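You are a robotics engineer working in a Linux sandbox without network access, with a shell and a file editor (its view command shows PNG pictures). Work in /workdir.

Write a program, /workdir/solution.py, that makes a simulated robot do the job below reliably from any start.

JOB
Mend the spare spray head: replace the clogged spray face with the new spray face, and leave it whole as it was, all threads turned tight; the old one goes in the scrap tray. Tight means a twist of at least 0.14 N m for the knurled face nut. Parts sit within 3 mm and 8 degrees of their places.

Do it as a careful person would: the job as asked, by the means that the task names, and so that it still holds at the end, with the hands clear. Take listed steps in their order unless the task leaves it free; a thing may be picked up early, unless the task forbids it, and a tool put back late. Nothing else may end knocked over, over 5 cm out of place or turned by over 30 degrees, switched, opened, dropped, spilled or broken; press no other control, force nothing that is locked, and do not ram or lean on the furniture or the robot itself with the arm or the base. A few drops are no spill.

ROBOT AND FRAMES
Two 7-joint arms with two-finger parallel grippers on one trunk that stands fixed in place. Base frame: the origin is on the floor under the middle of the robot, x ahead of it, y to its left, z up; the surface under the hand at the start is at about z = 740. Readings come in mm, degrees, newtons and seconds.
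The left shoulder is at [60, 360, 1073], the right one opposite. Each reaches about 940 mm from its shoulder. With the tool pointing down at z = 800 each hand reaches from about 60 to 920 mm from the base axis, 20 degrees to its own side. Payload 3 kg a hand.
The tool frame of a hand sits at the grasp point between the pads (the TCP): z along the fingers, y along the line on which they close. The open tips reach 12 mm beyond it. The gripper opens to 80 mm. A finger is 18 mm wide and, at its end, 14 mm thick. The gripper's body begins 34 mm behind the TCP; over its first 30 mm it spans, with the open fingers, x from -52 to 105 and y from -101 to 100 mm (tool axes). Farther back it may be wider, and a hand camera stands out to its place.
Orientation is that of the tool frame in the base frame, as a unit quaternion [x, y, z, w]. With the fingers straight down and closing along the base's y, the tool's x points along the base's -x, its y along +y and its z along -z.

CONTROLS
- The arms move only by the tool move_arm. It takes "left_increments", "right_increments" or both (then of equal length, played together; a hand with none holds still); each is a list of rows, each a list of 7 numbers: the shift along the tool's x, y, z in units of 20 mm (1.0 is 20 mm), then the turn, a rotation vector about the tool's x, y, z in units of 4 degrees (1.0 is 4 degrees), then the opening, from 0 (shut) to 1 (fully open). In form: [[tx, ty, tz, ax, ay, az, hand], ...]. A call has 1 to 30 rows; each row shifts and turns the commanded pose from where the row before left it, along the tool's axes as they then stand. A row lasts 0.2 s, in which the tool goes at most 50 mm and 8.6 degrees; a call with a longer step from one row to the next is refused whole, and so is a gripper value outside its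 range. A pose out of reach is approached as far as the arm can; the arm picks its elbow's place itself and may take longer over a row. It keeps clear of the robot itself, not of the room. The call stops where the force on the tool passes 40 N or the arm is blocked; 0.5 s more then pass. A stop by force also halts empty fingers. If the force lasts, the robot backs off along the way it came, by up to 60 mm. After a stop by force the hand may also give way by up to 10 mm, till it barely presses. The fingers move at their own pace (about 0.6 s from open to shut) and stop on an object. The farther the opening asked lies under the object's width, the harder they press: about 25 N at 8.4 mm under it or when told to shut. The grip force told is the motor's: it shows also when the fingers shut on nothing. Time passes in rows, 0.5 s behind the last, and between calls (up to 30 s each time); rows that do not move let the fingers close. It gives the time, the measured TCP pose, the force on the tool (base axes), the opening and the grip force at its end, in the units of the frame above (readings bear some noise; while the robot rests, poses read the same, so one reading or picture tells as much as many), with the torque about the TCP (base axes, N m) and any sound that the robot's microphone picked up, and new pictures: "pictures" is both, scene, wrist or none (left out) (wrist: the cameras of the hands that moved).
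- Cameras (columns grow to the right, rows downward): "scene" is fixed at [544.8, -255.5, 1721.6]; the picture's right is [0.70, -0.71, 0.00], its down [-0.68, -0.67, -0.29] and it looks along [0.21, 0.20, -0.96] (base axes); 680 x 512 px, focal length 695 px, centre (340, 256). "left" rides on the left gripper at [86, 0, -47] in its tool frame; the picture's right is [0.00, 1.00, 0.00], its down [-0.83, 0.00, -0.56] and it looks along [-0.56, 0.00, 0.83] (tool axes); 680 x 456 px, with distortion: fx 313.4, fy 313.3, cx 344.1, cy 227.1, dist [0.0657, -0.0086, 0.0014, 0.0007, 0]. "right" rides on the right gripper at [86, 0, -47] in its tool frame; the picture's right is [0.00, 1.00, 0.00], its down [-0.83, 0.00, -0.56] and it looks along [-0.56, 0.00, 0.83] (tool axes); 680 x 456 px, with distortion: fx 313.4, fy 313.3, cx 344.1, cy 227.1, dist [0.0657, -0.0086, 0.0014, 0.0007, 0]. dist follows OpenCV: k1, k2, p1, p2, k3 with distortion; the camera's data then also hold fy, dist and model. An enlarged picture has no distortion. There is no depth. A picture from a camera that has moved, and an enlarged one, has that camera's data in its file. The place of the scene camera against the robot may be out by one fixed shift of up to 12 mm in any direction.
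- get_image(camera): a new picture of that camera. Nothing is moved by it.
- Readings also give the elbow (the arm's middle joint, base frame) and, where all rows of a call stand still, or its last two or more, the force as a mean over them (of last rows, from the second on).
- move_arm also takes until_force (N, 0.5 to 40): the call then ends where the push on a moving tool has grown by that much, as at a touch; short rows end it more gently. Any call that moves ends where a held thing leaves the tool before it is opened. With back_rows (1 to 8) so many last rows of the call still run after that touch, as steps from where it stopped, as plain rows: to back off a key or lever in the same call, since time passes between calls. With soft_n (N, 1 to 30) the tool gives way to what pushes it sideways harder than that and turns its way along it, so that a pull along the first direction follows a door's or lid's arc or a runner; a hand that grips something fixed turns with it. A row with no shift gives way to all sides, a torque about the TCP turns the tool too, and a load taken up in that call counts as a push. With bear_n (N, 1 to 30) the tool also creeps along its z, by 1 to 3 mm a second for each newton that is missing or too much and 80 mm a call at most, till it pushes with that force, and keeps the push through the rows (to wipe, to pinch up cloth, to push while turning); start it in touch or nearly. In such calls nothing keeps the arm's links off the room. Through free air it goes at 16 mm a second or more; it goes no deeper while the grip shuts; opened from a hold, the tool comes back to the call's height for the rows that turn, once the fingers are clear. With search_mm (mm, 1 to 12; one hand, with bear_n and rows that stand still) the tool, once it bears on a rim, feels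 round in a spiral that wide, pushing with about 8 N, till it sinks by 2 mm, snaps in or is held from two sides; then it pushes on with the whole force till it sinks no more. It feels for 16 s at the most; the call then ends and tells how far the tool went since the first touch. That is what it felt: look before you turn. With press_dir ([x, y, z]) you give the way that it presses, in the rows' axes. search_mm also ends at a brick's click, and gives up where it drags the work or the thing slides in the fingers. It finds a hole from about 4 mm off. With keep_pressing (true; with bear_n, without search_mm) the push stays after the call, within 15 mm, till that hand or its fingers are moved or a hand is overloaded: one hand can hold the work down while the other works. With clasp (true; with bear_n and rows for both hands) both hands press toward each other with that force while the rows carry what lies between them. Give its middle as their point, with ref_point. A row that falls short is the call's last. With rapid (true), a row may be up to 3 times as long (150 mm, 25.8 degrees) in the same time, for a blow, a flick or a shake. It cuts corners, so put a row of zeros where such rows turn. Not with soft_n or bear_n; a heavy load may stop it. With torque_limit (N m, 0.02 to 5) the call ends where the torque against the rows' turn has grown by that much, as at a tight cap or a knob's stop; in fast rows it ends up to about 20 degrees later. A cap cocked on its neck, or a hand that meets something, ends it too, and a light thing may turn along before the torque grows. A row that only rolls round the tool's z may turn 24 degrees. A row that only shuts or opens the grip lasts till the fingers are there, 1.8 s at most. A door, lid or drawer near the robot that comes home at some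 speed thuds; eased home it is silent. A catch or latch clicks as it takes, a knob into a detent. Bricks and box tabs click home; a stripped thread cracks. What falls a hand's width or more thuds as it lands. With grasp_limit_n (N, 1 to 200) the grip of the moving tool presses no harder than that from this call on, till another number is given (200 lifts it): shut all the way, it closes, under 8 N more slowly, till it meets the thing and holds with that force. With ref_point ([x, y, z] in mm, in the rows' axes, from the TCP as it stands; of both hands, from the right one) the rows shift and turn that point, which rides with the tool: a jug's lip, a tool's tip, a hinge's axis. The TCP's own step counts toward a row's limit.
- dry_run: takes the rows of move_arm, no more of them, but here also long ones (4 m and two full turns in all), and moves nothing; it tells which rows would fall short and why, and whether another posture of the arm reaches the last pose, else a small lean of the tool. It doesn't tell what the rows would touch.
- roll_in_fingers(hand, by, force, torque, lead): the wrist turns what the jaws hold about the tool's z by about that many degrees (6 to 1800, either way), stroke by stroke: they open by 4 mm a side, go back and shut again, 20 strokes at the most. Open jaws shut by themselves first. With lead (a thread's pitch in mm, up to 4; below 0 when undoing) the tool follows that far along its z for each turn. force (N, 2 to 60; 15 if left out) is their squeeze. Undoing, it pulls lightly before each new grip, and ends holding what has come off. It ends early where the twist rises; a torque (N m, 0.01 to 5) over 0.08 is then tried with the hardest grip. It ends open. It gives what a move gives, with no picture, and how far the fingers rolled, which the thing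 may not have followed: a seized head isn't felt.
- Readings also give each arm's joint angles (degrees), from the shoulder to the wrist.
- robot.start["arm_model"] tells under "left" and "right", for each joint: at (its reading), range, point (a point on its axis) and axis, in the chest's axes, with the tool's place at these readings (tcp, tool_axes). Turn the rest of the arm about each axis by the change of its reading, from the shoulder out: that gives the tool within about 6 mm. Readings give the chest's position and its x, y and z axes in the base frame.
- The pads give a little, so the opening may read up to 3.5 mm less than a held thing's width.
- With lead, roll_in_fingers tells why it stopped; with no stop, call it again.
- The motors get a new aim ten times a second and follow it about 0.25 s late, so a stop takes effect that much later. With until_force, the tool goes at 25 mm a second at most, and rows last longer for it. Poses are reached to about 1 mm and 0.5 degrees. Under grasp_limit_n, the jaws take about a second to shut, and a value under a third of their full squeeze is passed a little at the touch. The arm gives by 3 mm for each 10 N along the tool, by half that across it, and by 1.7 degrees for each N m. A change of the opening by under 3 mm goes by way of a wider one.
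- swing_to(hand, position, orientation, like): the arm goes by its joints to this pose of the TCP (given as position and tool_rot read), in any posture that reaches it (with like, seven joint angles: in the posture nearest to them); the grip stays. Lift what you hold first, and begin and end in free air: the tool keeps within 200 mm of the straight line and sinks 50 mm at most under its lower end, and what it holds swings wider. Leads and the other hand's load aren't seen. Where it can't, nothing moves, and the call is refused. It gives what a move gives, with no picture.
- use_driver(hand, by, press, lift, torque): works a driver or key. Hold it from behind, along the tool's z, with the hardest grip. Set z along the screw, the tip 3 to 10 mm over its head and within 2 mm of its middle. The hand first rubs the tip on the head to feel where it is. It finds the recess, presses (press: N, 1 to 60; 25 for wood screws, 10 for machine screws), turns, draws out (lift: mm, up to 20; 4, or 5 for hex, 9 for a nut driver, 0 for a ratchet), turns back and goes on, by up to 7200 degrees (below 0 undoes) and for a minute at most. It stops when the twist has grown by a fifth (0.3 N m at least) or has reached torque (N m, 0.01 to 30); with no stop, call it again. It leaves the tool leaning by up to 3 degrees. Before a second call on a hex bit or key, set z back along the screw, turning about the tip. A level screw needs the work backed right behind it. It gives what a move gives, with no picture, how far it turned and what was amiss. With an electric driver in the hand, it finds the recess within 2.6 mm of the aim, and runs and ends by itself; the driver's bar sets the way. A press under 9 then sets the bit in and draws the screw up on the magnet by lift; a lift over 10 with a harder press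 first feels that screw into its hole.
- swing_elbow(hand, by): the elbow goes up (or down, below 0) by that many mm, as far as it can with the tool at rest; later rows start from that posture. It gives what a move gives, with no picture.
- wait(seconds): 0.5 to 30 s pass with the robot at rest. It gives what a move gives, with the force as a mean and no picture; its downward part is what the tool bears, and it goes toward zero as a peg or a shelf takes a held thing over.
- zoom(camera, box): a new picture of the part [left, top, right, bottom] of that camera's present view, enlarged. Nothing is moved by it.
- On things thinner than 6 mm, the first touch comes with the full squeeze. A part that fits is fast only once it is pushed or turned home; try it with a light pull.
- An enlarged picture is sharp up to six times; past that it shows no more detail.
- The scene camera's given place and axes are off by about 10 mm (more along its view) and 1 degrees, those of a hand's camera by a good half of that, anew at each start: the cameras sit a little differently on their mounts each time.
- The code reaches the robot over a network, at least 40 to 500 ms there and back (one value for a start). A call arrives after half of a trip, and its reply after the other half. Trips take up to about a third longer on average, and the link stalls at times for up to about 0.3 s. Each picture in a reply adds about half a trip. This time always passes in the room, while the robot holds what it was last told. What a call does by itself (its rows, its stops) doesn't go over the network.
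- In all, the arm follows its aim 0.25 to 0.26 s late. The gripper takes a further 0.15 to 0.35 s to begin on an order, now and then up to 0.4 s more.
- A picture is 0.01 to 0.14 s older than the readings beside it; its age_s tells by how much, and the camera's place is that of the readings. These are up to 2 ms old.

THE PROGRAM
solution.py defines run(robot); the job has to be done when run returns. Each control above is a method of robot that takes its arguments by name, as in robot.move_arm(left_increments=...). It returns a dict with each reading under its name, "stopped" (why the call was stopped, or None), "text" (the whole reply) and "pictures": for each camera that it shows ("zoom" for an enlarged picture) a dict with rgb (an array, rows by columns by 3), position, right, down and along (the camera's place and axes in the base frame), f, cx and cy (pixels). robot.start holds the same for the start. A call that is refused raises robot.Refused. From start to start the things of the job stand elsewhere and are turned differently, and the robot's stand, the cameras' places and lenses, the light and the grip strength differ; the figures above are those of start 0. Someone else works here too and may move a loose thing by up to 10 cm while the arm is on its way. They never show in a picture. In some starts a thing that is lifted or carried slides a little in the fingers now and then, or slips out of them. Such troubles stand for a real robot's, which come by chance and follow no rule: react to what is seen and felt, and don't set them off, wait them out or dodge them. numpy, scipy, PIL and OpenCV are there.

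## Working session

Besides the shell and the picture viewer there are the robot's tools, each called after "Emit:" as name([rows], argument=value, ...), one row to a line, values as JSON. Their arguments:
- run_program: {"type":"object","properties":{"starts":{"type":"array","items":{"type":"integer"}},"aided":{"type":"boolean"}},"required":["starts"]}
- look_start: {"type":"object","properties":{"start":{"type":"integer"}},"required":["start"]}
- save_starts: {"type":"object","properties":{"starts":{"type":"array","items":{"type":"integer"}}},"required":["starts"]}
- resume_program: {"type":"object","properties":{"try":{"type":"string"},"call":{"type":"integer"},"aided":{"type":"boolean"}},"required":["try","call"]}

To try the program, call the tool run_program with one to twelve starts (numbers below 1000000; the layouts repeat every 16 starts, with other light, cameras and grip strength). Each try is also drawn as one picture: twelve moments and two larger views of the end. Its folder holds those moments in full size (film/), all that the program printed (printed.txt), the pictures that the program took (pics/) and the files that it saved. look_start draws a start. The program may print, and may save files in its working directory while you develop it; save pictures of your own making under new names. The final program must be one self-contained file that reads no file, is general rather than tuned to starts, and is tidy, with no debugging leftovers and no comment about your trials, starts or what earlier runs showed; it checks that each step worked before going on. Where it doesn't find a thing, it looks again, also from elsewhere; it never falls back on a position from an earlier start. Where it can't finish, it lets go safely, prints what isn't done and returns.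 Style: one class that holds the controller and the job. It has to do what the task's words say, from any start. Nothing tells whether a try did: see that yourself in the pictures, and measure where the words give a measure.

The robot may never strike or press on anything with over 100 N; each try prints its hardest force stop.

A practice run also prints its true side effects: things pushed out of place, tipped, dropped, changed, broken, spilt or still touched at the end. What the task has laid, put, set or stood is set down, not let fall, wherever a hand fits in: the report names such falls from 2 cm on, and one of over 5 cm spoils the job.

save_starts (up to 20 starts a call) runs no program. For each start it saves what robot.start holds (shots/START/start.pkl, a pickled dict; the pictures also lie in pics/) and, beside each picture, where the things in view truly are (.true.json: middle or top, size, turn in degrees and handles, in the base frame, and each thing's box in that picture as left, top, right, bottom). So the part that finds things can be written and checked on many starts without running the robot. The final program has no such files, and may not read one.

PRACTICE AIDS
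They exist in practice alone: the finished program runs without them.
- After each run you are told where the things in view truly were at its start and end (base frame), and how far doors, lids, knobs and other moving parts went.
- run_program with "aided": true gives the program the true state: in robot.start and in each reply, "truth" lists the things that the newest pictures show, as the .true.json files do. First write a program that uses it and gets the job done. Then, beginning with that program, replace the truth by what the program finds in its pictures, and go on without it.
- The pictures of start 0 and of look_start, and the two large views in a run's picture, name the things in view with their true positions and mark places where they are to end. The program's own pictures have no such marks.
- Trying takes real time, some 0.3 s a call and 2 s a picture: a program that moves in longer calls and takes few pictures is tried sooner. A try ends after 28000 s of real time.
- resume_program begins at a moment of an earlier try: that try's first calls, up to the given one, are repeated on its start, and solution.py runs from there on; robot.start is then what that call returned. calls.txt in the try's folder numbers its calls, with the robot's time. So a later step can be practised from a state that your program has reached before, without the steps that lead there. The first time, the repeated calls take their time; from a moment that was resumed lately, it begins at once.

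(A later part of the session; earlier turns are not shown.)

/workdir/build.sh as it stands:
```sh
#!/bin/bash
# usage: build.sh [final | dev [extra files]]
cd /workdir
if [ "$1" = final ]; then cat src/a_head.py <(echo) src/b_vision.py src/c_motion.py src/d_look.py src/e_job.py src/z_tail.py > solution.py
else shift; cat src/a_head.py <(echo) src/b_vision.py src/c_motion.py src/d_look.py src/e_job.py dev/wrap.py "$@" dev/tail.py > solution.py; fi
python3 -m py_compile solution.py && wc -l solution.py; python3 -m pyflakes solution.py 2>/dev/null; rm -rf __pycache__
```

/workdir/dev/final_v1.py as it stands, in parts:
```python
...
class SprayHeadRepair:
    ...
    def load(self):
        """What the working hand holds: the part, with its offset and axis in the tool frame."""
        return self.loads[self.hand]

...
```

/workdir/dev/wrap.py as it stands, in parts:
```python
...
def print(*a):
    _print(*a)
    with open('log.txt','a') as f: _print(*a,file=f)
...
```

View /tmp/m.png

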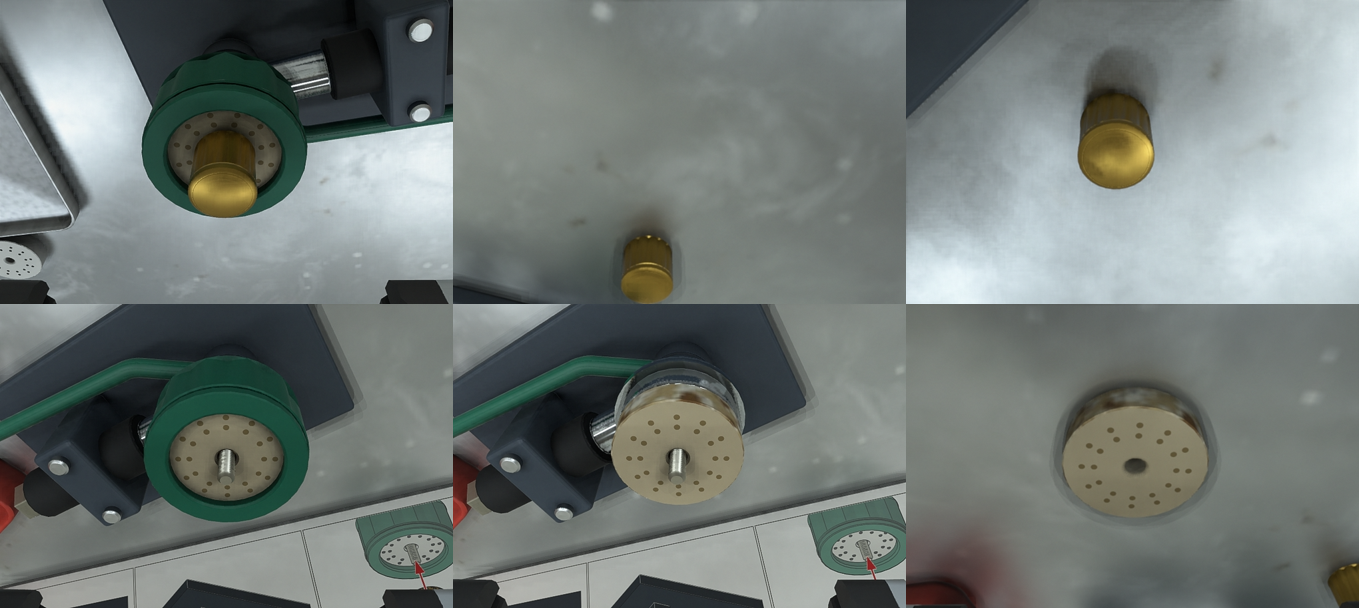

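Emit:
resume_program(try="029_start12011", call=91)

```text
start 12011: the program ran to its end; ended at 201 s after 2 calls; force stops 0; side effects: none; picture: runs/031_start12011/film.png
truly, at the start (base frame, mm): spare spray valve middle [684.0, 48.0, 791.0], turned -84.0 degrees; new spray face middle [541.0, 286.0, 746.0], turned -1.0 degrees; bumper ring middle [679.0, 87.0, 820.0], turned -84.0 degrees; knurled face nut middle [679.0, 87.0, 840.0], turned -84.0 degrees; clogged spray face middle [679.0, 87.0, 824.0], turned -84.0 degrees; scrap top [680.0, -151.0, 744.0], turned -69.0 degrees; spare parts pan middle [655.0, 300.0, 747.0], turned -90.0 degrees; scrap tray middle [680.0, -151.0, 756.0], turned -69.0 degrees; spray head leaflet middle [900.0, 7.0, 873.0], turned -95.0 degrees
truly, at the end (base frame, mm): spare spray valve middle [684.0, 48.0, 791.0], turned -84.0 degrees; new spray face middle [541.0, 286.0, 746.0], turned -1.0 degrees; scrap top [680.0, -151.0, 744.0], turned -69.0 degrees; spare parts pan middle [655.0, 300.0, 747.0], turned -90.0 degrees; blue tape gun middle [613.0, 795.0, 769.0], turned 5.0 degrees
time: 199.7
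left_position: [467.2, 520.4, 999.1]
left_tool_rot: [0.0, 1.0, 0.001, 0.0]
left_contact_force: [-0.1, -0.1, -0.2]
left_torque: [0.01, -0.01, -0.03]
left_opening: 79.9
left_grasp_force: 0.0
left_joint angles: [13.9, -16.2, -35.2, 144.7, -12.3, 49.3, -12.1]
left_elbow: [49.4, 411.3, 1394.3]
right_position: [467.8, -520.6, 999.4]
right_tool_rot: [0.0, 1.0, -0.001, 0.0]
right_contact_force: [-0.9, -0.1, 0.1]
right_torque: [0.0, 0.0, 0.0]
right_opening: 79.8
right_grasp_force: 0.1
right_joint angles: [-56.7, -16.1, 35.1, 144.5, 12.0, 49.3, -30.5]
right_elbow: [87.2, -315.2, 1394.8]
right joints allow a turn about the tool's z of: [180.0, -180.0]
chest position: [0.2, -0.2, 1073.1]
chest axes: [[1.0, -0.0001, 0.0], [0.0001, 1.0, 0.0001], [0.0, -0.0001, 1.0]]
```

```bash
cd /workdir; cat > solution.py <<'EOF'
def run(robot):
    s = robot.start
    print("STOPPED:", s.get("stopped"), "| t", s["time"], "| L", s["left_position"], s["left_opening"], s["left_contact_force"], "| R", s["right_position"], s["right_opening"])
    print([l for l in s["text"].split("\n") if not l.startswith(("time", "left", "right", "chest"))])
EOF
```

```text
(no output)
```

Emit:
resume_program(try="029_start12011", call=86)

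```text
start 12011: the program ran to its end; ended at 181 s after 0 calls; force stops 0; side effects: none; picture: runs/032_start12011/film.png
truly, at the start (base frame, mm): spare spray valve middle [684.0, 48.0, 791.0], turned -84.0 degrees; new spray face middle [541.0, 286.0, 746.0], turned -1.0 degrees; bumper ring middle [679.0, 87.0, 820.0], turned -84.0 degrees; knurled face nut middle [679.0, 87.0, 840.0], turned -84.0 degrees; clogged spray face middle [679.0, 87.0, 824.0], turned -84.0 degrees; scrap top [680.0, -151.0, 744.0], turned -69.0 degrees; spare parts pan middle [655.0, 300.0, 747.0], turned -90.0 degrees; scrap tray middle [680.0, -151.0, 756.0], turned -69.0 degrees; spray head leaflet middle [900.0, 7.0, 873.0], turned -95.0 degrees
truly, at the end (base frame, mm): spare spray valve middle [684.0, 48.0, 791.0], turned -84.0 degrees; new spray face middle [541.0, 286.0, 746.0], turned -1.0 degrees; bumper ring middle [679.0, 88.0, 820.0], turned -84.0 degrees; knurled face nut middle [614.0, 76.0, 750.0], turned 65.0 degrees; clogged spray face middle [679.0, 88.0, 824.0], turned -84.0 degrees; scrap top [680.0, -151.0, 744.0], turned -69.0 degrees; spare parts pan middle [655.0, 300.0, 747.0], turned -90.0 degrees; blue tape gun middle [613.0, 795.0, 769.0], turned 5.0 degrees
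STOPPED: None | t 180.8 | L [467.0, 520.6, 999.1] 79.9 [-0.2, -0.1, -0.2] | R [471.3, -517.9, 1041.9] 79.8
[]
```

Emit:
resume_program(try="029_start12011", call=87)

```text
start 12011: the program ran to its end; ended at 186 s after 0 calls; force stops 0; side effects: none; picture: runs/033_start12011/film.png
truly, at the start (base frame, mm): spare spray valve middle [684.0, 48.0, 791.0], turned -84.0 degrees; new spray face middle [541.0, 286.0, 746.0], turned -1.0 degrees; bumper ring middle [679.0, 87.0, 820.0], turned -84.0 degrees; knurled face nut middle [679.0, 87.0, 840.0], turned -84.0 degrees; clogged spray face middle [679.0, 87.0, 824.0], turned -84.0 degrees; scrap top [680.0, -151.0, 744.0], turned -69.0 degrees; spare parts pan middle [655.0, 300.0, 747.0], turned -90.0 degrees; scrap tray middle [680.0, -151.0, 756.0], turned -69.0 degrees; spray head leaflet middle [900.0, 7.0, 873.0], turned -95.0 degrees
truly, at the end (base frame, mm): spare spray valve middle [684.0, 48.0, 791.0], turned -84.0 degrees; new spray face middle [541.0, 286.0, 746.0], turned -1.0 degrees; bumper ring middle [679.0, 88.0, 820.0], turned -84.0 degrees; knurled face nut middle [614.0, 76.0, 750.0], turned 65.0 degrees; clogged spray face middle [679.0, 88.0, 824.0], turned -84.0 degrees; scrap top [680.0, -151.0, 744.0], turned -69.0 degrees; scrap tray middle [680.0, -151.0, 756.0], turned -69.0 degrees; spare parts pan middle [655.0, 300.0, 747.0], turned -90.0 degrees; spray head leaflet middle [900.0, 7.0, 873.0], turned -95.0 degrees
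STOPPED: None | t 185.9 | L [467.0, 520.9, 999.1] 79.9 [-0.1, -0.1, -0.2] | R [516.6, 55.8, 862.7] 79.8
[]
```

Emit:
resume_program(try="029_start12011", call=84)

```text
start 12011: the program ran to its end; ended at 175 s after 0 calls; force stops 0; side effects: none; picture: runs/034_start12011/film.png
truly, at the start (base frame, mm): spare spray valve middle [684.0, 48.0, 791.0], turned -84.0 degrees; new spray face middle [541.0, 286.0, 746.0], turned -1.0 degrees; bumper ring middle [679.0, 87.0, 820.0], turned -84.0 degrees; knurled face nut middle [679.0, 87.0, 840.0], turned -84.0 degrees; clogged spray face middle [679.0, 87.0, 824.0], turned -84.0 degrees; scrap top [680.0, -151.0, 744.0], turned -69.0 degrees; spare parts pan middle [655.0, 300.0, 747.0], turned -90.0 degrees; scrap tray middle [680.0, -151.0, 756.0], turned -69.0 degrees; spray head leaflet middle [900.0, 7.0, 873.0], turned -95.0 degrees
truly, at the end (base frame, mm): spare spray valve middle [684.0, 48.0, 791.0], turned -84.0 degrees; new spray face middle [541.0, 286.0, 746.0], turned -1.0 degrees; bumper ring middle [679.0, 88.0, 820.0], turned -84.0 degrees; knurled face nut middle [614.0, 76.0, 750.0], turned 65.0 degrees; clogged spray face middle [679.0, 88.0, 824.0], turned -84.0 degrees; scrap top [680.0, -151.0, 744.0], turned -69.0 degrees; scrap tray middle [680.0, -151.0, 756.0], turned -69.0 degrees; spare parts pan middle [655.0, 300.0, 747.0], turned -90.0 degrees; spray head leaflet middle [900.0, 7.0, 873.0], turned -95.0 degrees
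STOPPED: stopped in row 1 (left hand): the held thing left the tool; the commanded pose is now the measured one | t 174.9 | L [519.5, 57.1, 801.3] 0.0 [0.1, -0.4, -0.7] | R [472.4, -518.5, 1001.1] 79.8
['stopped in row 1 (left hand): the held thing left the tool; the commanded pose is now the measured one']
```

Emit:
resume_program(try="029_start12011", call=83)

```text
start 12011: the program ran to its end; ended at 174 s after 0 calls; force stops 0; side effects: none; picture: runs/035_start12011/film.png
truly, at the start (base frame, mm): spare spray valve middle [684.0, 48.0, 791.0], turned -84.0 degrees; new spray face middle [541.0, 286.0, 746.0], turned -1.0 degrees; bumper ring middle [679.0, 87.0, 820.0], turned -84.0 degrees; knurled face nut middle [679.0, 87.0, 840.0], turned -84.0 degrees; clogged spray face middle [679.0, 87.0, 824.0], turned -84.0 degrees; scrap top [680.0, -151.0, 744.0], turned -69.0 degrees; spare parts pan middle [655.0, 300.0, 747.0], turned -90.0 degrees; scrap tray middle [680.0, -151.0, 756.0], turned -69.0 degrees; spray head leaflet middle [900.0, 7.0, 873.0], turned -95.0 degrees
truly, at the end (base frame, mm): spare spray valve middle [684.0, 48.0, 791.0], turned -84.0 degrees; new spray face middle [541.0, 286.0, 746.0], turned -1.0 degrees; bumper ring middle [679.0, 88.0, 820.0], turned -84.0 degrees; knurled face nut middle [614.0, 76.0, 750.0], turned 65.0 degrees; clogged spray face middle [679.0, 88.0, 824.0], turned -84.0 degrees; scrap top [680.0, -151.0, 744.0], turned -69.0 degrees; scrap tray middle [680.0, -151.0, 756.0], turned -69.0 degrees; spare parts pan middle [655.0, 300.0, 747.0], turned -90.0 degrees; spray head leaflet middle [900.0, 7.0, 873.0], turned -95.0 degrees
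STOPPED: None | t 173.8 | L [519.2, 57.1, 801.3] 0.0 [0.0, -0.3, -0.5] | R [472.3, -518.4, 1001.1] 79.8
[]
```

```bash
cd /workdir; cp dev/final_v1.py solution.py; sed -n 80,150p runs/029_start1000/calls.txt | paste - - - - -; ls runs/029_start1000/pics | grep png | tr '\n' ' '
python3 - <<'EOF'
from PIL import Image, ImageDraw
import glob, json, os
fs=sorted(glob.glob('/workdir/runs/029_start1000/pics/*.png'))
fs=[f for f in fs if int(os.path.basename(f)[:3])>100][:12]
m=Image.new('RGB',(340*4,228*3))
for i,f in enumerate(fs):
    im=Image.open(f).resize((340,228)); ImageDraw.Draw(im).text((3,3),os.path.basename(f),fill=(255,255,0)); m.paste(im,(340*(i%4),228*(i//4)))
    j=json.load(open(f[:-3]+'json')); print(os.path.basename(f), j['position'])
m.save('/tmp/m.png')
EOF
```

```text
80 163.0 s move_arm	81 164.1 s move_arm	82 165.9 s move_arm	83 168.8 s move_arm	84 170.7 s move_arm
85 172.0 s move_arm	86 174.8 s move_arm	87 176.9 s move_arm	88 179.5 s move_arm	89 180.9 s move_arm
90 182.5 s move_arm	91 186.0 s move_arm	92 186.4 s zoom	93 188.3 s move_arm	94 190.6 s move_arm
95 192.7 s move_arm	96 194.5 s move_arm	97 196.4 s move_arm	98 199.6 s move_arm	99 201.7 s move_arm
100 204.4 s move_arm	101 205.8 s move_arm	102 207.3 s move_arm	103 210.2 s move_arm	104 210.6 s zoom
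105 212.5 s move_arm	106 214.2 s move_arm	107 215.2 s move_arm	108 216.3 s move_arm	109 218.4 s move_arm
110 220.3 s move_arm	111 221.7 s move_arm	112 224.5 s move_arm	113 226.8 s move_arm	114 229.2 s move_arm
115 230.4 s move_arm	116 232.0 s move_arm	117 237.5 s move_arm	118 242.4 s move_arm	119 242.8 s zoom
120 244.7 s move_arm	121 246.4 s move_arm	122 247.5 s move_arm	123 248.6 s move_arm	124 249.7 s move_arm
125 252.7 s move_arm	126 254.4 s move_arm	127 255.7 s move_arm	128 257.0 s move_arm	129 258.5 s move_arm
130 258.9 s zoom	131 262.1 s move_arm	132 262.4 s zoom	133 264.4 s move_arm	134 266.0 s move_arm
135 268.1 s move_arm	136 269.3 s move_arm	137 274.3 s move_arm	138 276.5 s move_arm	139 279.0 s move_arm
140 280.4 s move_arm	141 281.9 s move_arm	142 283.6 s move_arm	143 284.0 s get_image	144 285.5 s zoom
145 289.9 s move_arm	146 293.7 s move_arm	147 294.1 s zoom	148 296.0 s move_arm	149 297.7 s move_arm
150 298.7 s move_arm				
000_left.png 000_right.png 000_scene.png 002_left.png 006_right.png 009_zoom.png 011_zoom.png 014_zoom.png 016_zoom.png 019_zoom.png 023_zoom.png 026_zoom.png 029_zoom.png 031_zoom.png 034_zoom.png 117_zoom.png 131_zoom.png 148_zoom.png 160_zoom.png 162_zoom.png 175_right.png 176_zoom.png 179_zoom.png 188_zoom.png 189_zoom.png 199_zoom.png 201_zoom.png 211_zoom.png 212_zoom.png 227_zoom.png 234_zoom.png 235_zoom.png 117_zoom.png [549.7, 42.7, 940.9]
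131_zoom.png [551.2, 40.7, 943.1]
148_zoom.png [404.1, -59.3, 862.9]
160_zoom.png [401.5, -54.6, 908.1]
162_zoom.png [430.2, -11.1, 862.6]
175_right.png [664.3, -306.3, 947.2]
176_zoom.png [664.2, -306.3, 947.1]
179_zoom.png [499.0, 190.9, 862.9]
188_zoom.png [547.6, 42.1, 936.8]
189_zoom.png [547.6, 42.1, 936.8]
199_zoom.png [549.3, 44.7, 941.6]
201_zoom.png [468.9, -80.8, 864.0]
```

View /tmp/m.png

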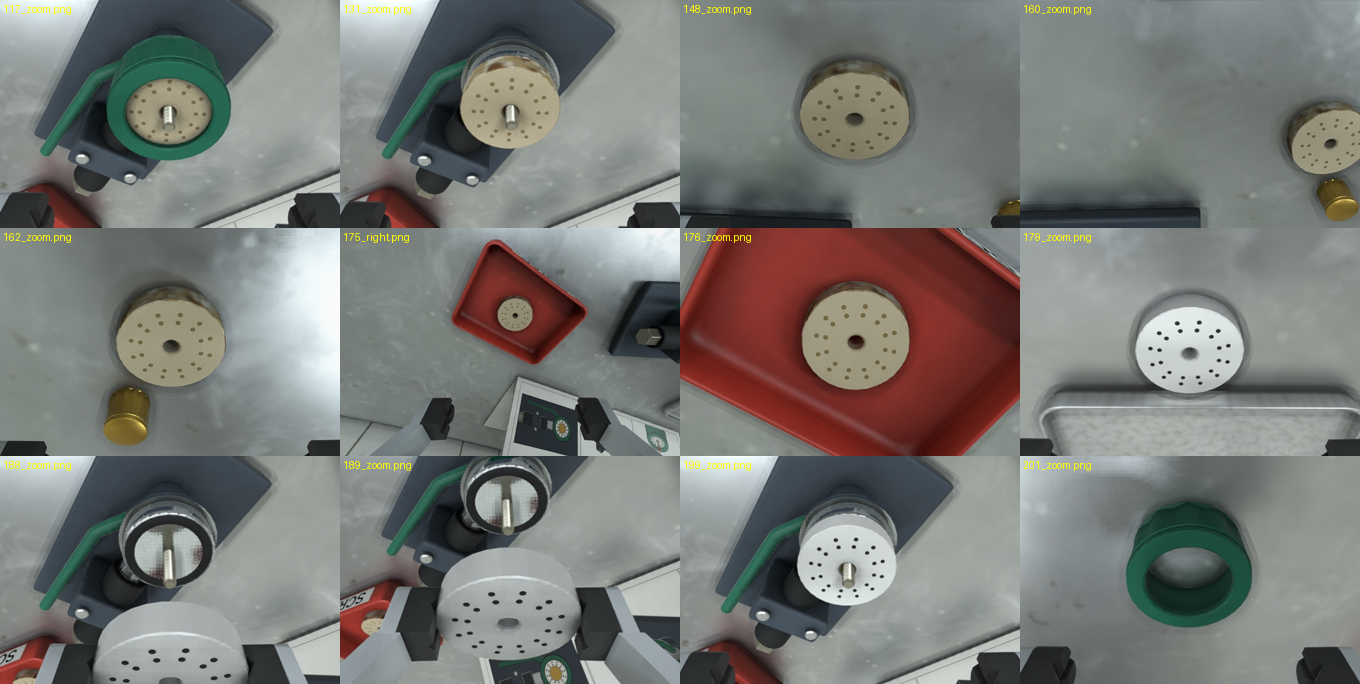

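```bash
cd /workdir; ./build.sh final; diff solution.py dev/final_v1.py && echo same; python3 -c "print([s%16 for s in [20004,21014,22013,23023,24000,25009,26012,27003,28008,29015,30002,31005]])"
```

```text
1401 solution.py
same
[4, 6, 13, 15, 0, 1, 12, 11, 8, 7, 2, 13]
```

Emit:
run_program(starts=[20004,21014,22013,23023,24000,25009,26012,27003,28008,29015,30002,31005])

```text
start 20004: the program ran to its end; ended at 465 s after 256 calls; force stops 0; side effects: none; picture: runs/036_start20004/film.png
truly, at the start (base frame, mm): spare spray valve middle [744.0, 126.0, 791.0], turned -83.0 degrees; new spray face middle [640.0, 273.0, 746.0], turned -14.0 degrees; bumper ring middle [739.0, 165.0, 820.0], turned -83.0 degrees; knurled face nut middle [739.0, 165.0, 840.0], turned -83.0 degrees; clogged spray face middle [739.0, 165.0, 824.0], turned -83.0 degrees; scrap top [776.0, -76.0, 744.0], turned -73.0 degrees; spare parts pan middle [755.0, 350.0, 747.0], turned -90.0 degrees
truly, at the end (base frame, mm): spare spray valve middle [744.0, 126.0, 791.0], turned -83.0 degrees; new spray face middle [739.0, 165.0, 824.0], turned -31.0 degrees; bumper ring middle [739.0, 166.0, 820.0], turned -66.0 degrees; knurled face nut middle [739.0, 166.0, 840.0], turned -25.0 degrees; clogged spray face middle [780.0, -75.0, 750.0], turned -144.0 degrees; scrap top [776.0, -76.0, 744.0], turned -73.0 degrees; spare parts pan middle [755.0, 350.0, 747.0], turned -90.0 degrees
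Trying again: the clogged spray face has left the fingers.

start 21014: the program ran to its end; ended at 482 s after 246 calls; force stops 0; side effects: none; picture: runs/036_start21014/film.png
truly, at the start (base frame, mm): spare spray valve middle [654.0, 12.0, 791.0], turned -92.0 degrees; new spray face middle [776.0, 40.0, 746.0], turned 25.0 degrees; bumper ring middle [655.0, 52.0, 820.0], turned -92.0 degrees; knurled face nut middle [655.0, 52.0, 840.0], turned -92.0 degrees; clogged spray face middle [655.0, 52.0, 824.0], turned -92.0 degrees; scrap top [743.0, -182.0, 744.0], turned -97.0 degrees; spare parts pan middle [705.0, 250.0, 747.0], turned -90.0 degrees; scrap tray middle [743.0, -182.0, 756.0], turned -97.0 degrees
truly, at the end (base frame, mm): spare spray valve middle [653.0, 12.0, 791.0], turned -92.0 degrees; new spray face middle [654.0, 51.0, 824.0], turned -173.0 degrees; bumper ring middle [655.0, 52.0, 820.0], turned -89.0 degrees; knurled face nut middle [655.0, 52.0, 840.0], turned -104.0 degrees; clogged spray face middle [749.0, -183.0, 750.0], turned -152.0 degrees; scrap top [743.0, -182.0, 744.0], turned -97.0 degrees; blue tape gun middle [663.0, 745.0, 769.0], turned 5.0 degrees; spare parts pan middle [705.0, 250.0, 747.0], turned -90.0 degrees

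start 22013: the program ran to its end; ended at 507 s after 243 calls; force stops 0; side effects: none; picture: runs/036_start22013/film.png
truly, at the start (base frame, mm): spare spray valve middle [666.0, -79.0, 791.0], turned -52.0 degrees; new spray face middle [708.0, 144.0, 750.0], turned 89.0 degrees; bumper ring middle [642.0, -47.0, 820.0], turned -52.0 degrees; knurled face nut middle [642.0, -47.0, 840.0], turned -52.0 degrees; clogged spray face middle [642.0, -47.0, 824.0], turned -52.0 degrees; scrap top [749.0, -323.0, 744.0], turned -106.0 degrees; spare parts pan middle [755.0, 150.0, 747.0], turned -90.0 degrees; scrap tray middle [749.0, -323.0, 756.0], turned -106.0 degrees
truly, at the end (base frame, mm): spare spray valve middle [666.0, -79.0, 791.0], turned -51.0 degrees; new spray face middle [641.0, -48.0, 824.0], turned 17.0 degrees; bumper ring middle [641.0, -48.0, 820.0], turned -83.0 degrees; knurled face nut middle [641.0, -48.0, 840.0], turned -102.0 degrees; clogged spray face middle [757.0, -330.0, 750.0], turned -71.0 degrees; scrap top [749.0, -323.0, 744.0], turned -106.0 degrees; blue tape gun middle [713.0, 645.0, 769.0], turned 5.0 degrees; scrap tray middle [749.0, -323.0, 756.0], turned -106.0 degrees

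start 23023: the program ran to its end; ended at 452 s after 245 calls; force stops 0; side effects: none; picture: runs/036_start23023/film.png
truly, at the start (base frame, mm): spare spray valve middle [589.0, 114.0, 791.0], turned -84.0 degrees; new spray face middle [738.0, 139.0, 746.0], turned 5.0 degrees; bumper ring middle [585.0, 154.0, 820.0], turned -84.0 degrees; knurled face nut middle [585.0, 154.0, 840.0], turned -84.0 degrees; clogged spray face middle [585.0, 154.0, 824.0], turned -84.0 degrees; scrap top [689.0, -115.0, 744.0], turned -119.0 degrees; scrap tray middle [689.0, -115.0, 756.0], turned -119.0 degrees; spare parts pan middle [638.0, 351.0, 747.0], turned -89.0 degrees
truly, at the end (base frame, mm): spare spray valve middle [588.0, 115.0, 791.0], turned -84.0 degrees; new spray face middle [585.0, 155.0, 824.0], turned 62.0 degrees; bumper ring middle [584.0, 155.0, 820.0], turned -75.0 degrees; knurled face nut middle [584.0, 155.0, 840.0], turned 168.0 degrees; clogged spray face middle [686.0, -115.0, 750.0], turned -84.0 degrees; scrap top [689.0, -115.0, 744.0], turned -119.0 degrees; spare parts pan middle [638.0, 351.0, 747.0], turned -89.0 degrees

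start 24000: the program ran to its end; ended at 453 s after 236 calls; force stops 0; side effects: none; picture: runs/036_start24000/film.png
truly, at the start (base frame, mm): spare spray valve middle [690.0, -105.0, 791.0], turned -81.0 degrees; new spray face middle [833.0, -25.0, 746.0], turned 1.0 degrees; bumper ring middle [683.0, -66.0, 820.0], turned -81.0 degrees; knurled face nut middle [683.0, -66.0, 840.0], turned -81.0 degrees; clogged spray face middle [683.0, -66.0, 824.0], turned -81.0 degrees; scrap top [819.0, -314.0, 744.0], turned -118.0 degrees; spare parts pan middle [805.0, 150.0, 747.0], turned -90.0 degrees
truly, at the end (base frame, mm): spare spray valve middle [690.0, -105.0, 791.0], turned -81.0 degrees; new spray face middle [683.0, -66.0, 824.0], turned -114.0 degrees; bumper ring middle [683.0, -66.0, 820.0], turned -95.0 degrees; knurled face nut middle [683.0, -66.0, 840.0], turned -125.0 degrees; clogged spray face middle [828.0, -319.0, 750.0], turned -101.0 degrees; scrap top [819.0, -314.0, 744.0], turned -118.0 degrees; blue tape gun middle [764.0, 645.0, 769.0], turned 5.0 degrees; brown carton right bottom flap middle [645.0, 843.0, 744.0], turned to -0.0 degrees (shut 90.0, open 0.0)
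truly, parts that move: brown carton right bottom flap turns from 90 (shut) to 0 (open) degrees: -0 at the start, -0 to -0 on the way, -0 at the end

start 25009: the program ran to its end; ended at 427 s after 232 calls; force stops 0; side effects: none; picture: runs/036_start25009/film.png
truly, at the start (base frame, mm): spare spray valve middle [613.0, -89.0, 791.0], turned -86.0 degrees; new spray face middle [731.0, -86.0, 746.0], turned -29.0 degrees; bumper ring middle [610.0, -49.0, 820.0], turned -86.0 degrees; knurled face nut middle [610.0, -49.0, 840.0], turned -86.0 degrees; clogged spray face middle [610.0, -49.0, 824.0], turned -86.0 degrees; scrap top [752.0, -329.0, 744.0], turned -106.0 degrees; spare parts pan middle [705.0, 150.0, 747.0], turned -90.0 degrees; scrap tray middle [752.0, -329.0, 756.0], turned -106.0 degrees
truly, at the end (base frame, mm): spare spray valve middle [611.0, -88.0, 791.0], turned -85.0 degrees; new spray face middle [608.0, -48.0, 824.0], turned -178.0 degrees; bumper ring middle [608.0, -48.0, 820.0], turned -115.0 degrees; knurled face nut middle [608.0, -48.0, 840.0], turned -137.0 degrees; clogged spray face middle [760.0, -333.0, 750.0], turned -105.0 degrees; scrap top [752.0, -329.0, 744.0], turned -106.0 degrees; blue tape gun middle [663.0, 645.0, 769.0], turned 5.0 degrees; scrap tray middle [752.0, -329.0, 756.0], turned -106.0 degrees
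truly, parts that move: brown carton back bottom flap turns from 90 (shut) to 0 (open) degrees: 0 at the start, 0 to 0 on the way, 0 at the end

start 26012: the program ran to its end; ended at 491 s after 283 calls; force stops 0; side effects: none; picture: runs/036_start26012/film.png
truly, at the start (base frame, mm): spare spray valve middle [797.0, -91.0, 791.0], turned -101.0 degrees; new spray face middle [671.0, 155.0, 746.0], turned 144.0 degrees; bumper ring middle [805.0, -52.0, 820.0], turned -101.0 degrees; knurled face nut middle [805.0, -52.0, 840.0], turned -101.0 degrees; clogged spray face middle [805.0, -52.0, 824.0], turned -101.0 degrees; scrap top [813.0, -326.0, 744.0], turned -79.0 degrees; spare parts pan middle [805.0, 150.0, 747.0], turned -90.0 degrees
truly, at the end (base frame, mm): spare spray valve middle [782.0, -97.0, 791.0], turned -95.0 degrees; new spray face middle [785.0, -57.0, 824.0], turned 71.0 degrees; bumper ring middle [785.0, -57.0, 820.0], turned -96.0 degrees; knurled face nut middle [785.0, -57.0, 840.0], turned -151.0 degrees; clogged spray face middle [820.0, -330.0, 750.0], turned -87.0 degrees; scrap top [813.0, -326.0, 744.0], turned -79.0 degrees; blue tape gun middle [763.0, 645.0, 769.0], turned 5.0 degrees
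Trying again: the bumper ring has left the fingers.

start 27003: the program ran to its end; ended at 473 s after 240 calls; force stops 0; side effects: none; picture: runs/036_start27003/film.png
truly, at the start (base frame, mm): spare spray valve middle [684.0, 48.0, 791.0], turned -84.0 degrees; new spray face middle [541.0, 286.0, 746.0], turned -1.0 degrees; bumper ring middle [679.0, 87.0, 820.0], turned -84.0 degrees; knurled face nut middle [679.0, 87.0, 840.0], turned -84.0 degrees; clogged spray face middle [679.0, 87.0, 824.0], turned -84.0 degrees; scrap top [680.0, -151.0, 744.0], turned -69.0 degrees; scrap tray middle [680.0, -151.0, 756.0], turned -69.0 degrees; spray head leaflet middle [900.0, 7.0, 873.0], turned -95.0 degrees; spare parts pan middle [655.0, 300.0, 747.0], turned -90.0 degrees
truly, at the end (base frame, mm): spare spray valve middle [684.0, 48.0, 791.0], turned -84.0 degrees; new spray face middle [680.0, 88.0, 824.0], turned -26.0 degrees; bumper ring middle [679.0, 88.0, 820.0], turned -37.0 degrees; knurled face nut middle [679.0, 88.0, 840.0], turned -147.0 degrees; clogged spray face middle [686.0, -153.0, 750.0], turned -164.0 degrees; scrap top [680.0, -151.0, 744.0], turned -69.0 degrees; spare parts pan middle [655.0, 300.0, 747.0], turned -90.0 degrees; blue tape gun middle [613.0, 795.0, 769.0], turned 5.0 degrees

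start 28008: the program ran to its end; ended at 423 s after 236 calls; force stops 0; side effects: none; picture: runs/036_start28008/film.png
truly, at the start (base frame, mm): spare spray valve middle [639.0, -39.0, 791.0], turned -65.0 degrees; new spray face middle [589.0, 192.0, 746.0], turned 18.0 degrees; bumper ring middle [622.0, -3.0, 820.0], turned -65.0 degrees; knurled face nut middle [622.0, -3.0, 840.0], turned -65.0 degrees; clogged spray face middle [622.0, -3.0, 824.0], turned -65.0 degrees; scrap top [733.0, -261.0, 744.0], turned -94.0 degrees; spare parts pan middle [705.0, 200.0, 747.0], turned -90.0 degrees; scrap tray middle [733.0, -261.0, 756.0], turned -94.0 degrees
truly, at the end (base frame, mm): spare spray valve middle [637.0, -40.0, 791.0], turned -64.0 degrees; new spray face middle [620.0, -4.0, 824.0], turned -131.0 degrees; bumper ring middle [620.0, -4.0, 820.0], turned -71.0 degrees; knurled face nut middle [620.0, -4.0, 840.0], turned -141.0 degrees; clogged spray face middle [739.0, -264.0, 750.0], turned -65.0 degrees; scrap top [733.0, -261.0, 744.0], turned -94.0 degrees; blue tape gun middle [663.0, 695.0, 769.0], turned 5.0 degrees; scrap tray middle [733.0, -261.0, 756.0], turned -94.0 degrees

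start 29015: the program ran to its end; ended at 525 s after 264 calls; force stops 0; side effects: none; picture: runs/036_start29015/film.png
truly, at the start (base frame, mm): spare spray valve middle [725.0, 65.0, 791.0], turned -123.0 degrees; new spray face middle [766.0, 349.0, 750.0], turned -165.0 degrees; bumper ring middle [747.0, 98.0, 820.0], turned -123.0 degrees; knurled face nut middle [747.0, 98.0, 840.0], turned -123.0 degrees; clogged spray face middle [747.0, 98.0, 824.0], turned -123.0 degrees; scrap top [794.0, -183.0, 744.0], turned -86.0 degrees; spare parts pan middle [755.0, 300.0, 747.0], turned -90.0 degrees; scrap tray middle [794.0, -183.0, 756.0], turned -86.0 degrees
truly, at the end (base frame, mm): spare spray valve middle [725.0, 65.0, 791.0], turned -123.0 degrees; new spray face middle [747.0, 99.0, 824.0], turned -94.0 degrees; bumper ring middle [747.0, 99.0, 820.0], turned -94.0 degrees; knurled face nut middle [747.0, 99.0, 840.0], turned -127.0 degrees; clogged spray face middle [802.0, -184.0, 750.0], turned 177.0 degrees; scrap top [794.0, -183.0, 744.0], turned -86.0 degrees; spare parts pan middle [755.0, 300.0, 747.0], turned -90.0 degrees

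start 30002: the program ran to its end; ended at 464 s after 252 calls; force stops 0; side effects: none; picture: runs/036_start30002/film.png
truly, at the start (base frame, mm): spare spray valve middle [712.0, 36.0, 791.0], turned -125.0 degrees; new spray face middle [695.0, 229.0, 746.0], turned -14.0 degrees; bumper ring middle [735.0, 69.0, 820.0], turned -125.0 degrees; knurled face nut middle [735.0, 69.0, 840.0], turned -125.0 degrees; clogged spray face middle [735.0, 69.0, 824.0], turned -125.0 degrees; scrap top [800.0, -240.0, 744.0], turned -112.0 degrees; spare parts pan middle [805.0, 250.0, 747.0], turned -90.0 degrees; scrap tray middle [800.0, -240.0, 756.0], turned -112.0 degrees
truly, at the end (base frame, mm): spare spray valve middle [712.0, 36.0, 791.0], turned -125.0 degrees; new spray face middle [735.0, 69.0, 824.0], turned -38.0 degrees; bumper ring middle [735.0, 69.0, 820.0], turned -98.0 degrees; knurled face nut middle [735.0, 69.0, 840.0], turned 167.0 degrees; clogged spray face middle [813.0, -245.0, 750.0], turned 175.0 degrees; scrap top [800.0, -240.0, 744.0], turned -112.0 degrees

start 31005: the program ran to its end; ended at 590 s after 311 calls; force stops 0; side effects: none; picture: runs/036_start31005/film.png
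truly, at the start (base frame, mm): spare spray valve middle [666.0, -79.0, 791.0], turned -52.0 degrees; new spray face middle [708.0, 144.0, 750.0], turned 89.0 degrees; bumper ring middle [642.0, -47.0, 820.0], turned -52.0 degrees; knurled face nut middle [642.0, -47.0, 840.0], turned -52.0 degrees; clogged spray face middle [642.0, -47.0, 824.0], turned -52.0 degrees; scrap top [749.0, -323.0, 744.0], turned -106.0 degrees; scrap tray middle [749.0, -323.0, 756.0], turned -106.0 degrees; spare parts pan middle [755.0, 150.0, 747.0], turned -90.0 degrees
truly, at the end (base frame, mm): spare spray valve middle [665.0, -79.0, 791.0], turned -51.0 degrees; new spray face middle [640.0, -48.0, 824.0], turned 51.0 degrees; bumper ring middle [640.0, -48.0, 820.0], turned -85.0 degrees; knurled face nut middle [640.0, -48.0, 840.0], turned -116.0 degrees; clogged spray face middle [755.0, -328.0, 750.0], turned -72.0 degrees; scrap top [749.0, -323.0, 744.0], turned -106.0 degrees; blue tape gun middle [713.0, 645.0, 769.0], turned 5.0 degrees; scrap tray middle [749.0, -323.0, 756.0], turned -106.0 degrees; brown carton right bottom flap middle [595.0, 843.0, 744.0], turned to -0.0 degrees (shut 90.0, open 0.0)
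truly, parts that move: brown carton right bottom flap turns from 90 (shut) to 0 (open) degrees: -0 at the start, -0 to -0 on the way, -0 at the end
Trying again: the bumper ring has left the fingers.
Trying again: a place is too far off to look at.
```

```bash
cd /workdir; python3 - <<'EOF'
from PIL import Image, ImageDraw
import glob, json, os
fs=sorted(glob.glob('/workdir/runs/036_start31005/pics/*.png'))
fs=[f for f in fs if int(os.path.basename(f)[:3])>100]
print(len(fs))
n=len(fs); cols=6; rows=(n+cols-1)//cols
m=Image.new('RGB',(255*cols,171*rows))
for i,f in enumerate(fs):
    im=Image.open(f).resize((255,171)); ImageDraw.Draw(im).text((3,3),os.path.basename(f),fill=(255,255,0)); m.paste(im,(255*(i%cols),171*(i//cols)))
    j=json.load(open(f[:-3]+'json')); print(os.path.basename(f), [round(x) for x in j['position']], end='; ')
m.save('/tmp/m.png')
EOF
```

```text
36
120_zoom.png [569, -90, 941]; 131_zoom.png [499, -102, 852]; 133_zoom.png [749, -165, 917]; 134_right.png [749, -165, 917]; 137_zoom.png [664, -8, 918]; 139_zoom.png [488, -74, 896]; 141_zoom.png [468, 66, 916]; 144_zoom.png [560, -67, 993]; 146_zoom.png [687, -132, 992]; 149_right.png [415, -169, 1169]; 152_left.png [416, 169, 1167]; 155_zoom.png [504, 34, 826]; 158_zoom.png [509, 22, 852]; 160_zoom.png [796, -53, 957]; 161_left.png [796, -53, 957]; 163_zoom.png [581, 76, 892]; 166_zoom.png [590, -90, 998]; 168_zoom.png [448, 34, 914]; 170_zoom.png [561, -19, 989]; 172_zoom.png [700, 0, 996]; 177_zoom.png [611, -130, 928]; 190_zoom.png [568, -88, 943]; 204_right.png [669, -343, 945]; 205_zoom.png [669, -343, 944]; 209_zoom.png [624, 142, 861]; 211_zoom.png [623, 146, 866]; 226_zoom.png [471, -58, 862]; 234_zoom.png [566, -90, 938]; 235_zoom.png [565, -90, 938]; 243_zoom.png [566, -90, 942]; 245_zoom.png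 [492, -241, 864]; 254_zoom.png [568, -88, 964]; 255_zoom.png [567, -89, 964]; 265_zoom.png [575, 16, 866]; 273_zoom.png [725, -31, 938]; 274_zoom.png [725, -31, 938]; 
```

View /tmp/m.png

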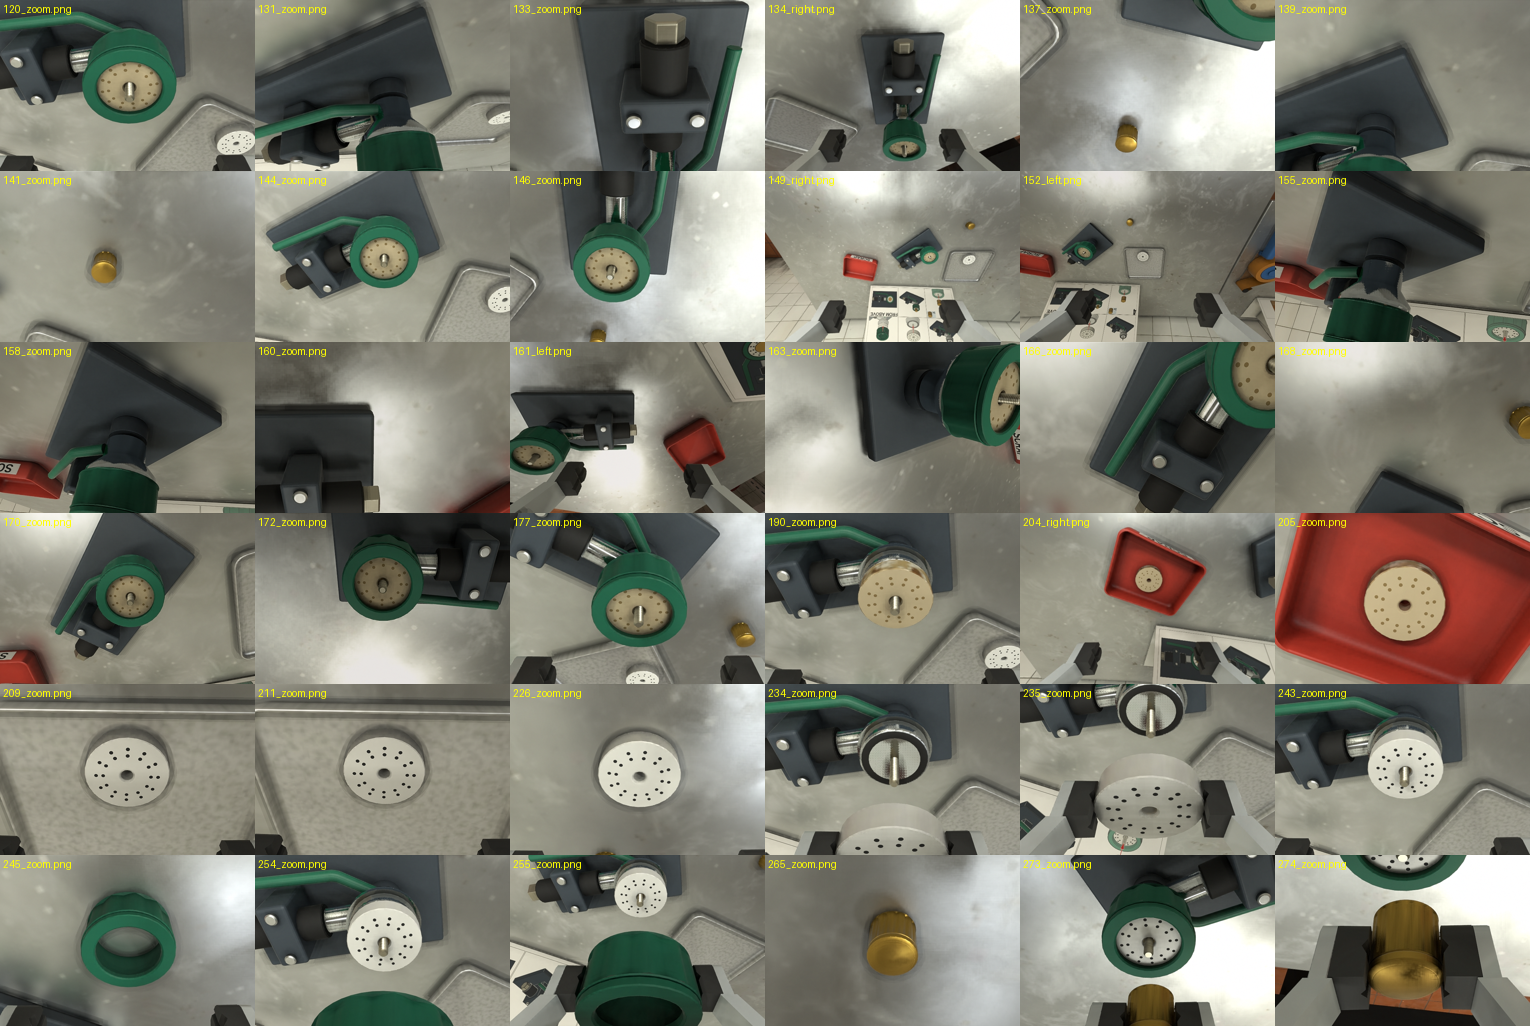

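View /workdir/runs/036_start31005/film.png

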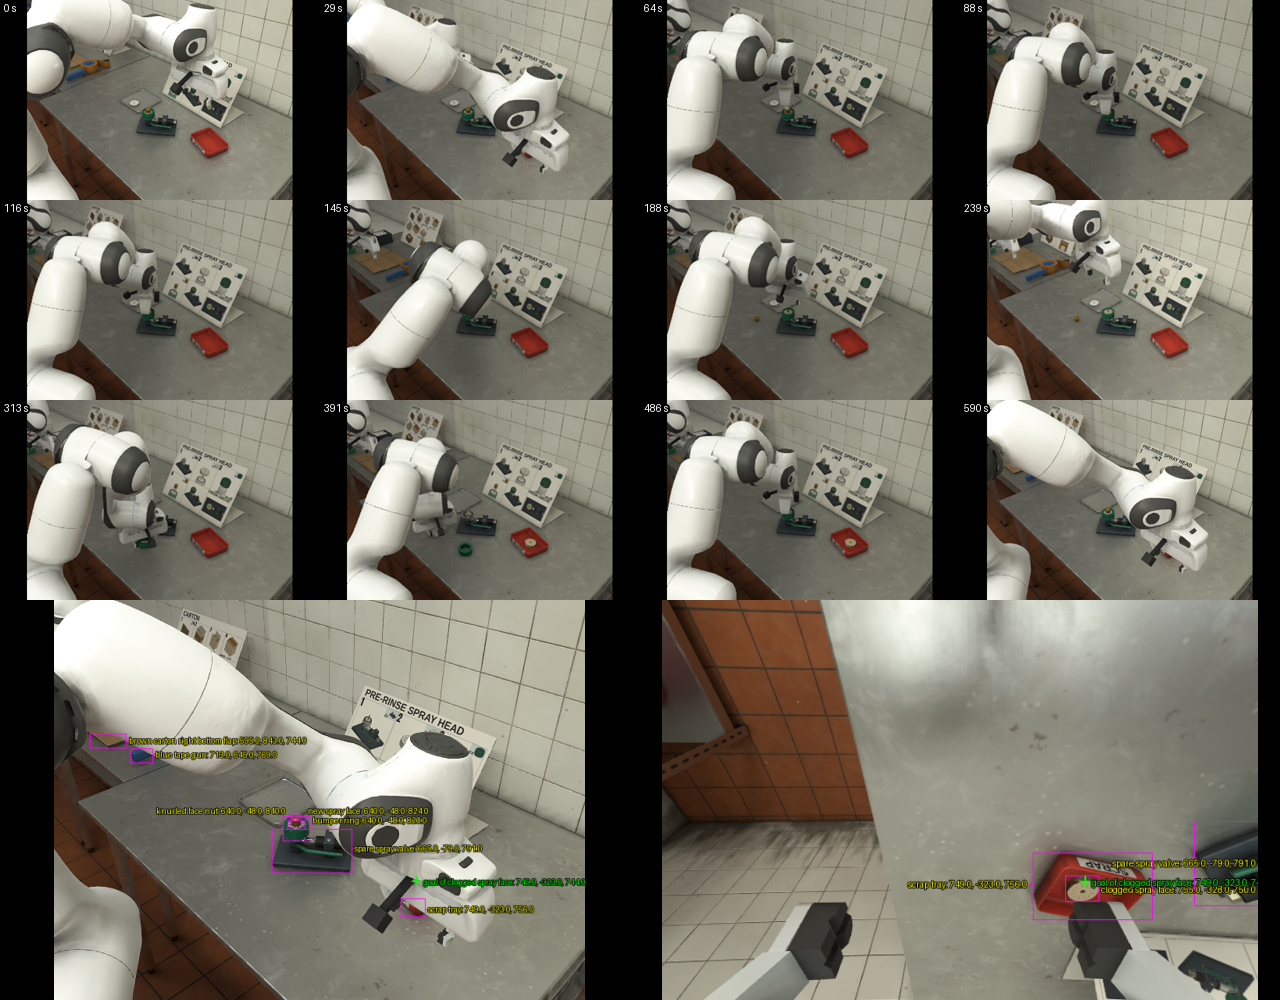

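```bash
cd /workdir; cat dev/mock.py | head -40; cat dev/lib.py | head -40; ls runs/036_start31005/pics | head -50 | grep png | tr '\n' ' '; cat runs/036_start31005/pics/144_zoom.json; grep -l "has left the fingers" runs/*/printed.txt | wc -l; grep -h "has left the fingers" runs/*/printed.txt | sort | uniq -c
```

```text
import pickle,json,glob,sys,time,traceback,numpy as np
exec(''.join(open(f'src/{n}.py').read() for n in 'a_head b_vision c_motion d_look e_job'.split()))
np.set_printoptions(precision=0,suppress=True)
def truth(s):
    T={}
    for f in glob.glob(f'shots/{s}/pics/*.true.json'):
        for t in json.load(open(f))['things']: T[t['name']]=t
    return T
class Rob:
    class Refused(Exception): pass
    def __init__(s,n):
        s.start=pickle.load(open(f'shots/{n}/start.pkl','rb')); s.st=dict(s.start); s.t=0; s.job=None; s.worst=100
    def move_arm(s,pictures=None,until_force=None,torque_limit=None,**k):
        h=s.job.hand; rows=k[h+'_increments']; st=s.st=dict(s.st); st['stopped']=None
        p=np.array(st[h+'_position']); R=Rotation.from_quat(st[h+'_tool_rot']); j=list(st[h+'_joint angles'])
        for r in rows:
            r=np.array(r); assert norm(r[:3])*20<=50 and (norm(r[3:6])*4<=8.6 or (abs(r[5])*4<=24.001 and norm(r[3:5])<1e-9)),r
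            p=p+R.apply(r[:3]*20); R=R*Rotation.from_rotvec(r[3:6]*4,degrees=True); s.t+=.2
            w=s.job.wrist_angle(h,p,R); j[6]+=(w-j[6]+180)%360-180
            assert -205<j[6]<115,j[6]
            st_=norm(s.job.from_shoulder(h,s.job.wrist_place(h,p,R)))
            if st_>713 and s.worst: s.worst=0; print('  STRETCH',round(st_),p)
        s.t+=.8
        o=rows[-1][6]*80
        if o==0:
            part=min((q for q in s.job.parts if q.at is not None and norm(q.at+q.grip*UP-p)<9),key=lambda q:norm(q.at+q.grip*UP-p),default=None)
            o=2*s.job.load.part.radius-.8 if s.job.load else 2*part.radius-.8 if part else 0
        if torque_limit: st['stopped']='torque'
        st.update({h+'_position':p,h+'_tool_rot':R.as_quat(),h+'_opening':o,h+'_joint angles':j,h+'_mean force':[0,0,0]}); return st
    def wait(s,seconds): return s.st
    def swing_to(s,**k): return s.st
class M(SprayHeadRepair):
    def look(s,*a): return s.as_view(s.lens[s.hand],s.hand)
    def read_head(s,near): return near if s.rough is not None else np.r_[s.T['clogged spray face']['centre'][:2],830.]
    def calibrate(s):
        for distance, wrist, aside in ((70, 30, 0), (140, -30, 70), (140, -100, -70), (70, -150, 0)): s.hover(s.head, distance, wrist, aside)
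    def read_part(s,part): return True
    def measure_load(s): pass
    def press(s,*f,**k): s.heard+='snap'
    def nut_height(s): return 0
import pickle,json,glob,sys,time,numpy as np
from PIL import Image
exec(''.join(open(f'/workdir/src/{n}.py').read() for n in 'a_head b_vision c_motion d_look e_job'.split()))
np.set_printoptions(precision=2,suppress=True,linewidth=200)
def load(run,n):
    D=pickle.load(open(f'/workdir/runs/{run}/v{n:03d}.pkl','rb'))
    J=SprayHeadRepair(Record(start=pickle.load(open('/workdir/shots/0/start.pkl','rb'))))
    h=J.hand=D['hand']; J.grey[h]=D['grey']; J.mount[h]=D['mount']; J.opening[h]=D['opening']
    J.state=dict(J.state); J.state[h+'_position']=D['pose'][0]; J.state[h+'_tool_rot']=D['pose'][1]
    v=J.as_view(D['pic'],h); J.look=lambda *a:v
    return J,v,D
def rgb8(v): return np.clip(v.rgb,0,255).astype(np.uint8).copy()
def dots(im,P,c):
    for p in P: cv2.circle(im,(int(round(p[0])),int(round(p[1]))),1,c,-1)
def poly(im,P,c): cv2.polylines(im,[np.round(P*8).astype(np.int32)],True,c,1,cv2.LINE_AA,3)
def mont(ims,cols=2,out='/tmp/a.png',scale=1):
    ims=[cv2.resize(i,(int(680*scale),int(456*scale)),interpolation=cv2.INTER_AREA) for i in ims]
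    while len(ims)%cols: ims.append(0*ims[0])
    Image.fromarray(np.vstack([np.hstack(ims[i:i+cols]) for i in range(0,len(ims),cols)])).save(out)
def load_many(run,ns):
    J=None;V=[]
    for n in ns:
        j,v,D=load(run,n); J=J or j; J.grey[v.hand]=D['grey']; J.mount[v.hand]=D['mount']; V.append(v)
    return J,V,D
000_left.png 000_right.png 000_scene.png 002_left.png 006_right.png 009_zoom.png 013_zoom.png 015_zoom.png 018_zoom.png 020_zoom.png 024_zoom.png 027_zoom.png 029_zoom.png 032_zoom.png 035_zoom.png 120_zoom.png 131_zoom.png 133_zoom.png 134_right.png 137_zoom.png 139_zoom.png 141_zoom.png 144_zoom.png 146_zoom.png 149_right.png {"position": [559.7, -66.7, 993.1], "right": [-0.2259, 0.9741, 0.006], "down": [0.8066, 0.1836, 0.5618], "along": [0.5462, 0.1318, -0.8272], "f": 572.9, "cx": 352.5, "cy": 290.3, "age_s": 0.1}24
      3     raise LookupError(f"the {part.name} has left the fingers")
      1 FAIL the bumper ring has left the fingers  if self.load else 45):
      1 FAIL the clogged spray face has left the fingers f.load else 45):
      1 FAIL the knurled face nut has left the fingers Traceback (most recent call last):
      1 LookupError: the bumper ring has left the fingers
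      1 LookupError: the clogged spray face has left the fingers
      1 LookupError: the knurled face nut has left the fingers
     13 Trying again: the bumper ring has left the fingers.
      5 Trying again: the clogged spray face has left the fingers.
      8 Trying again: the knurled face nut has left the fingers.
      4 Trying again: the new spray face has left the fingers.
```

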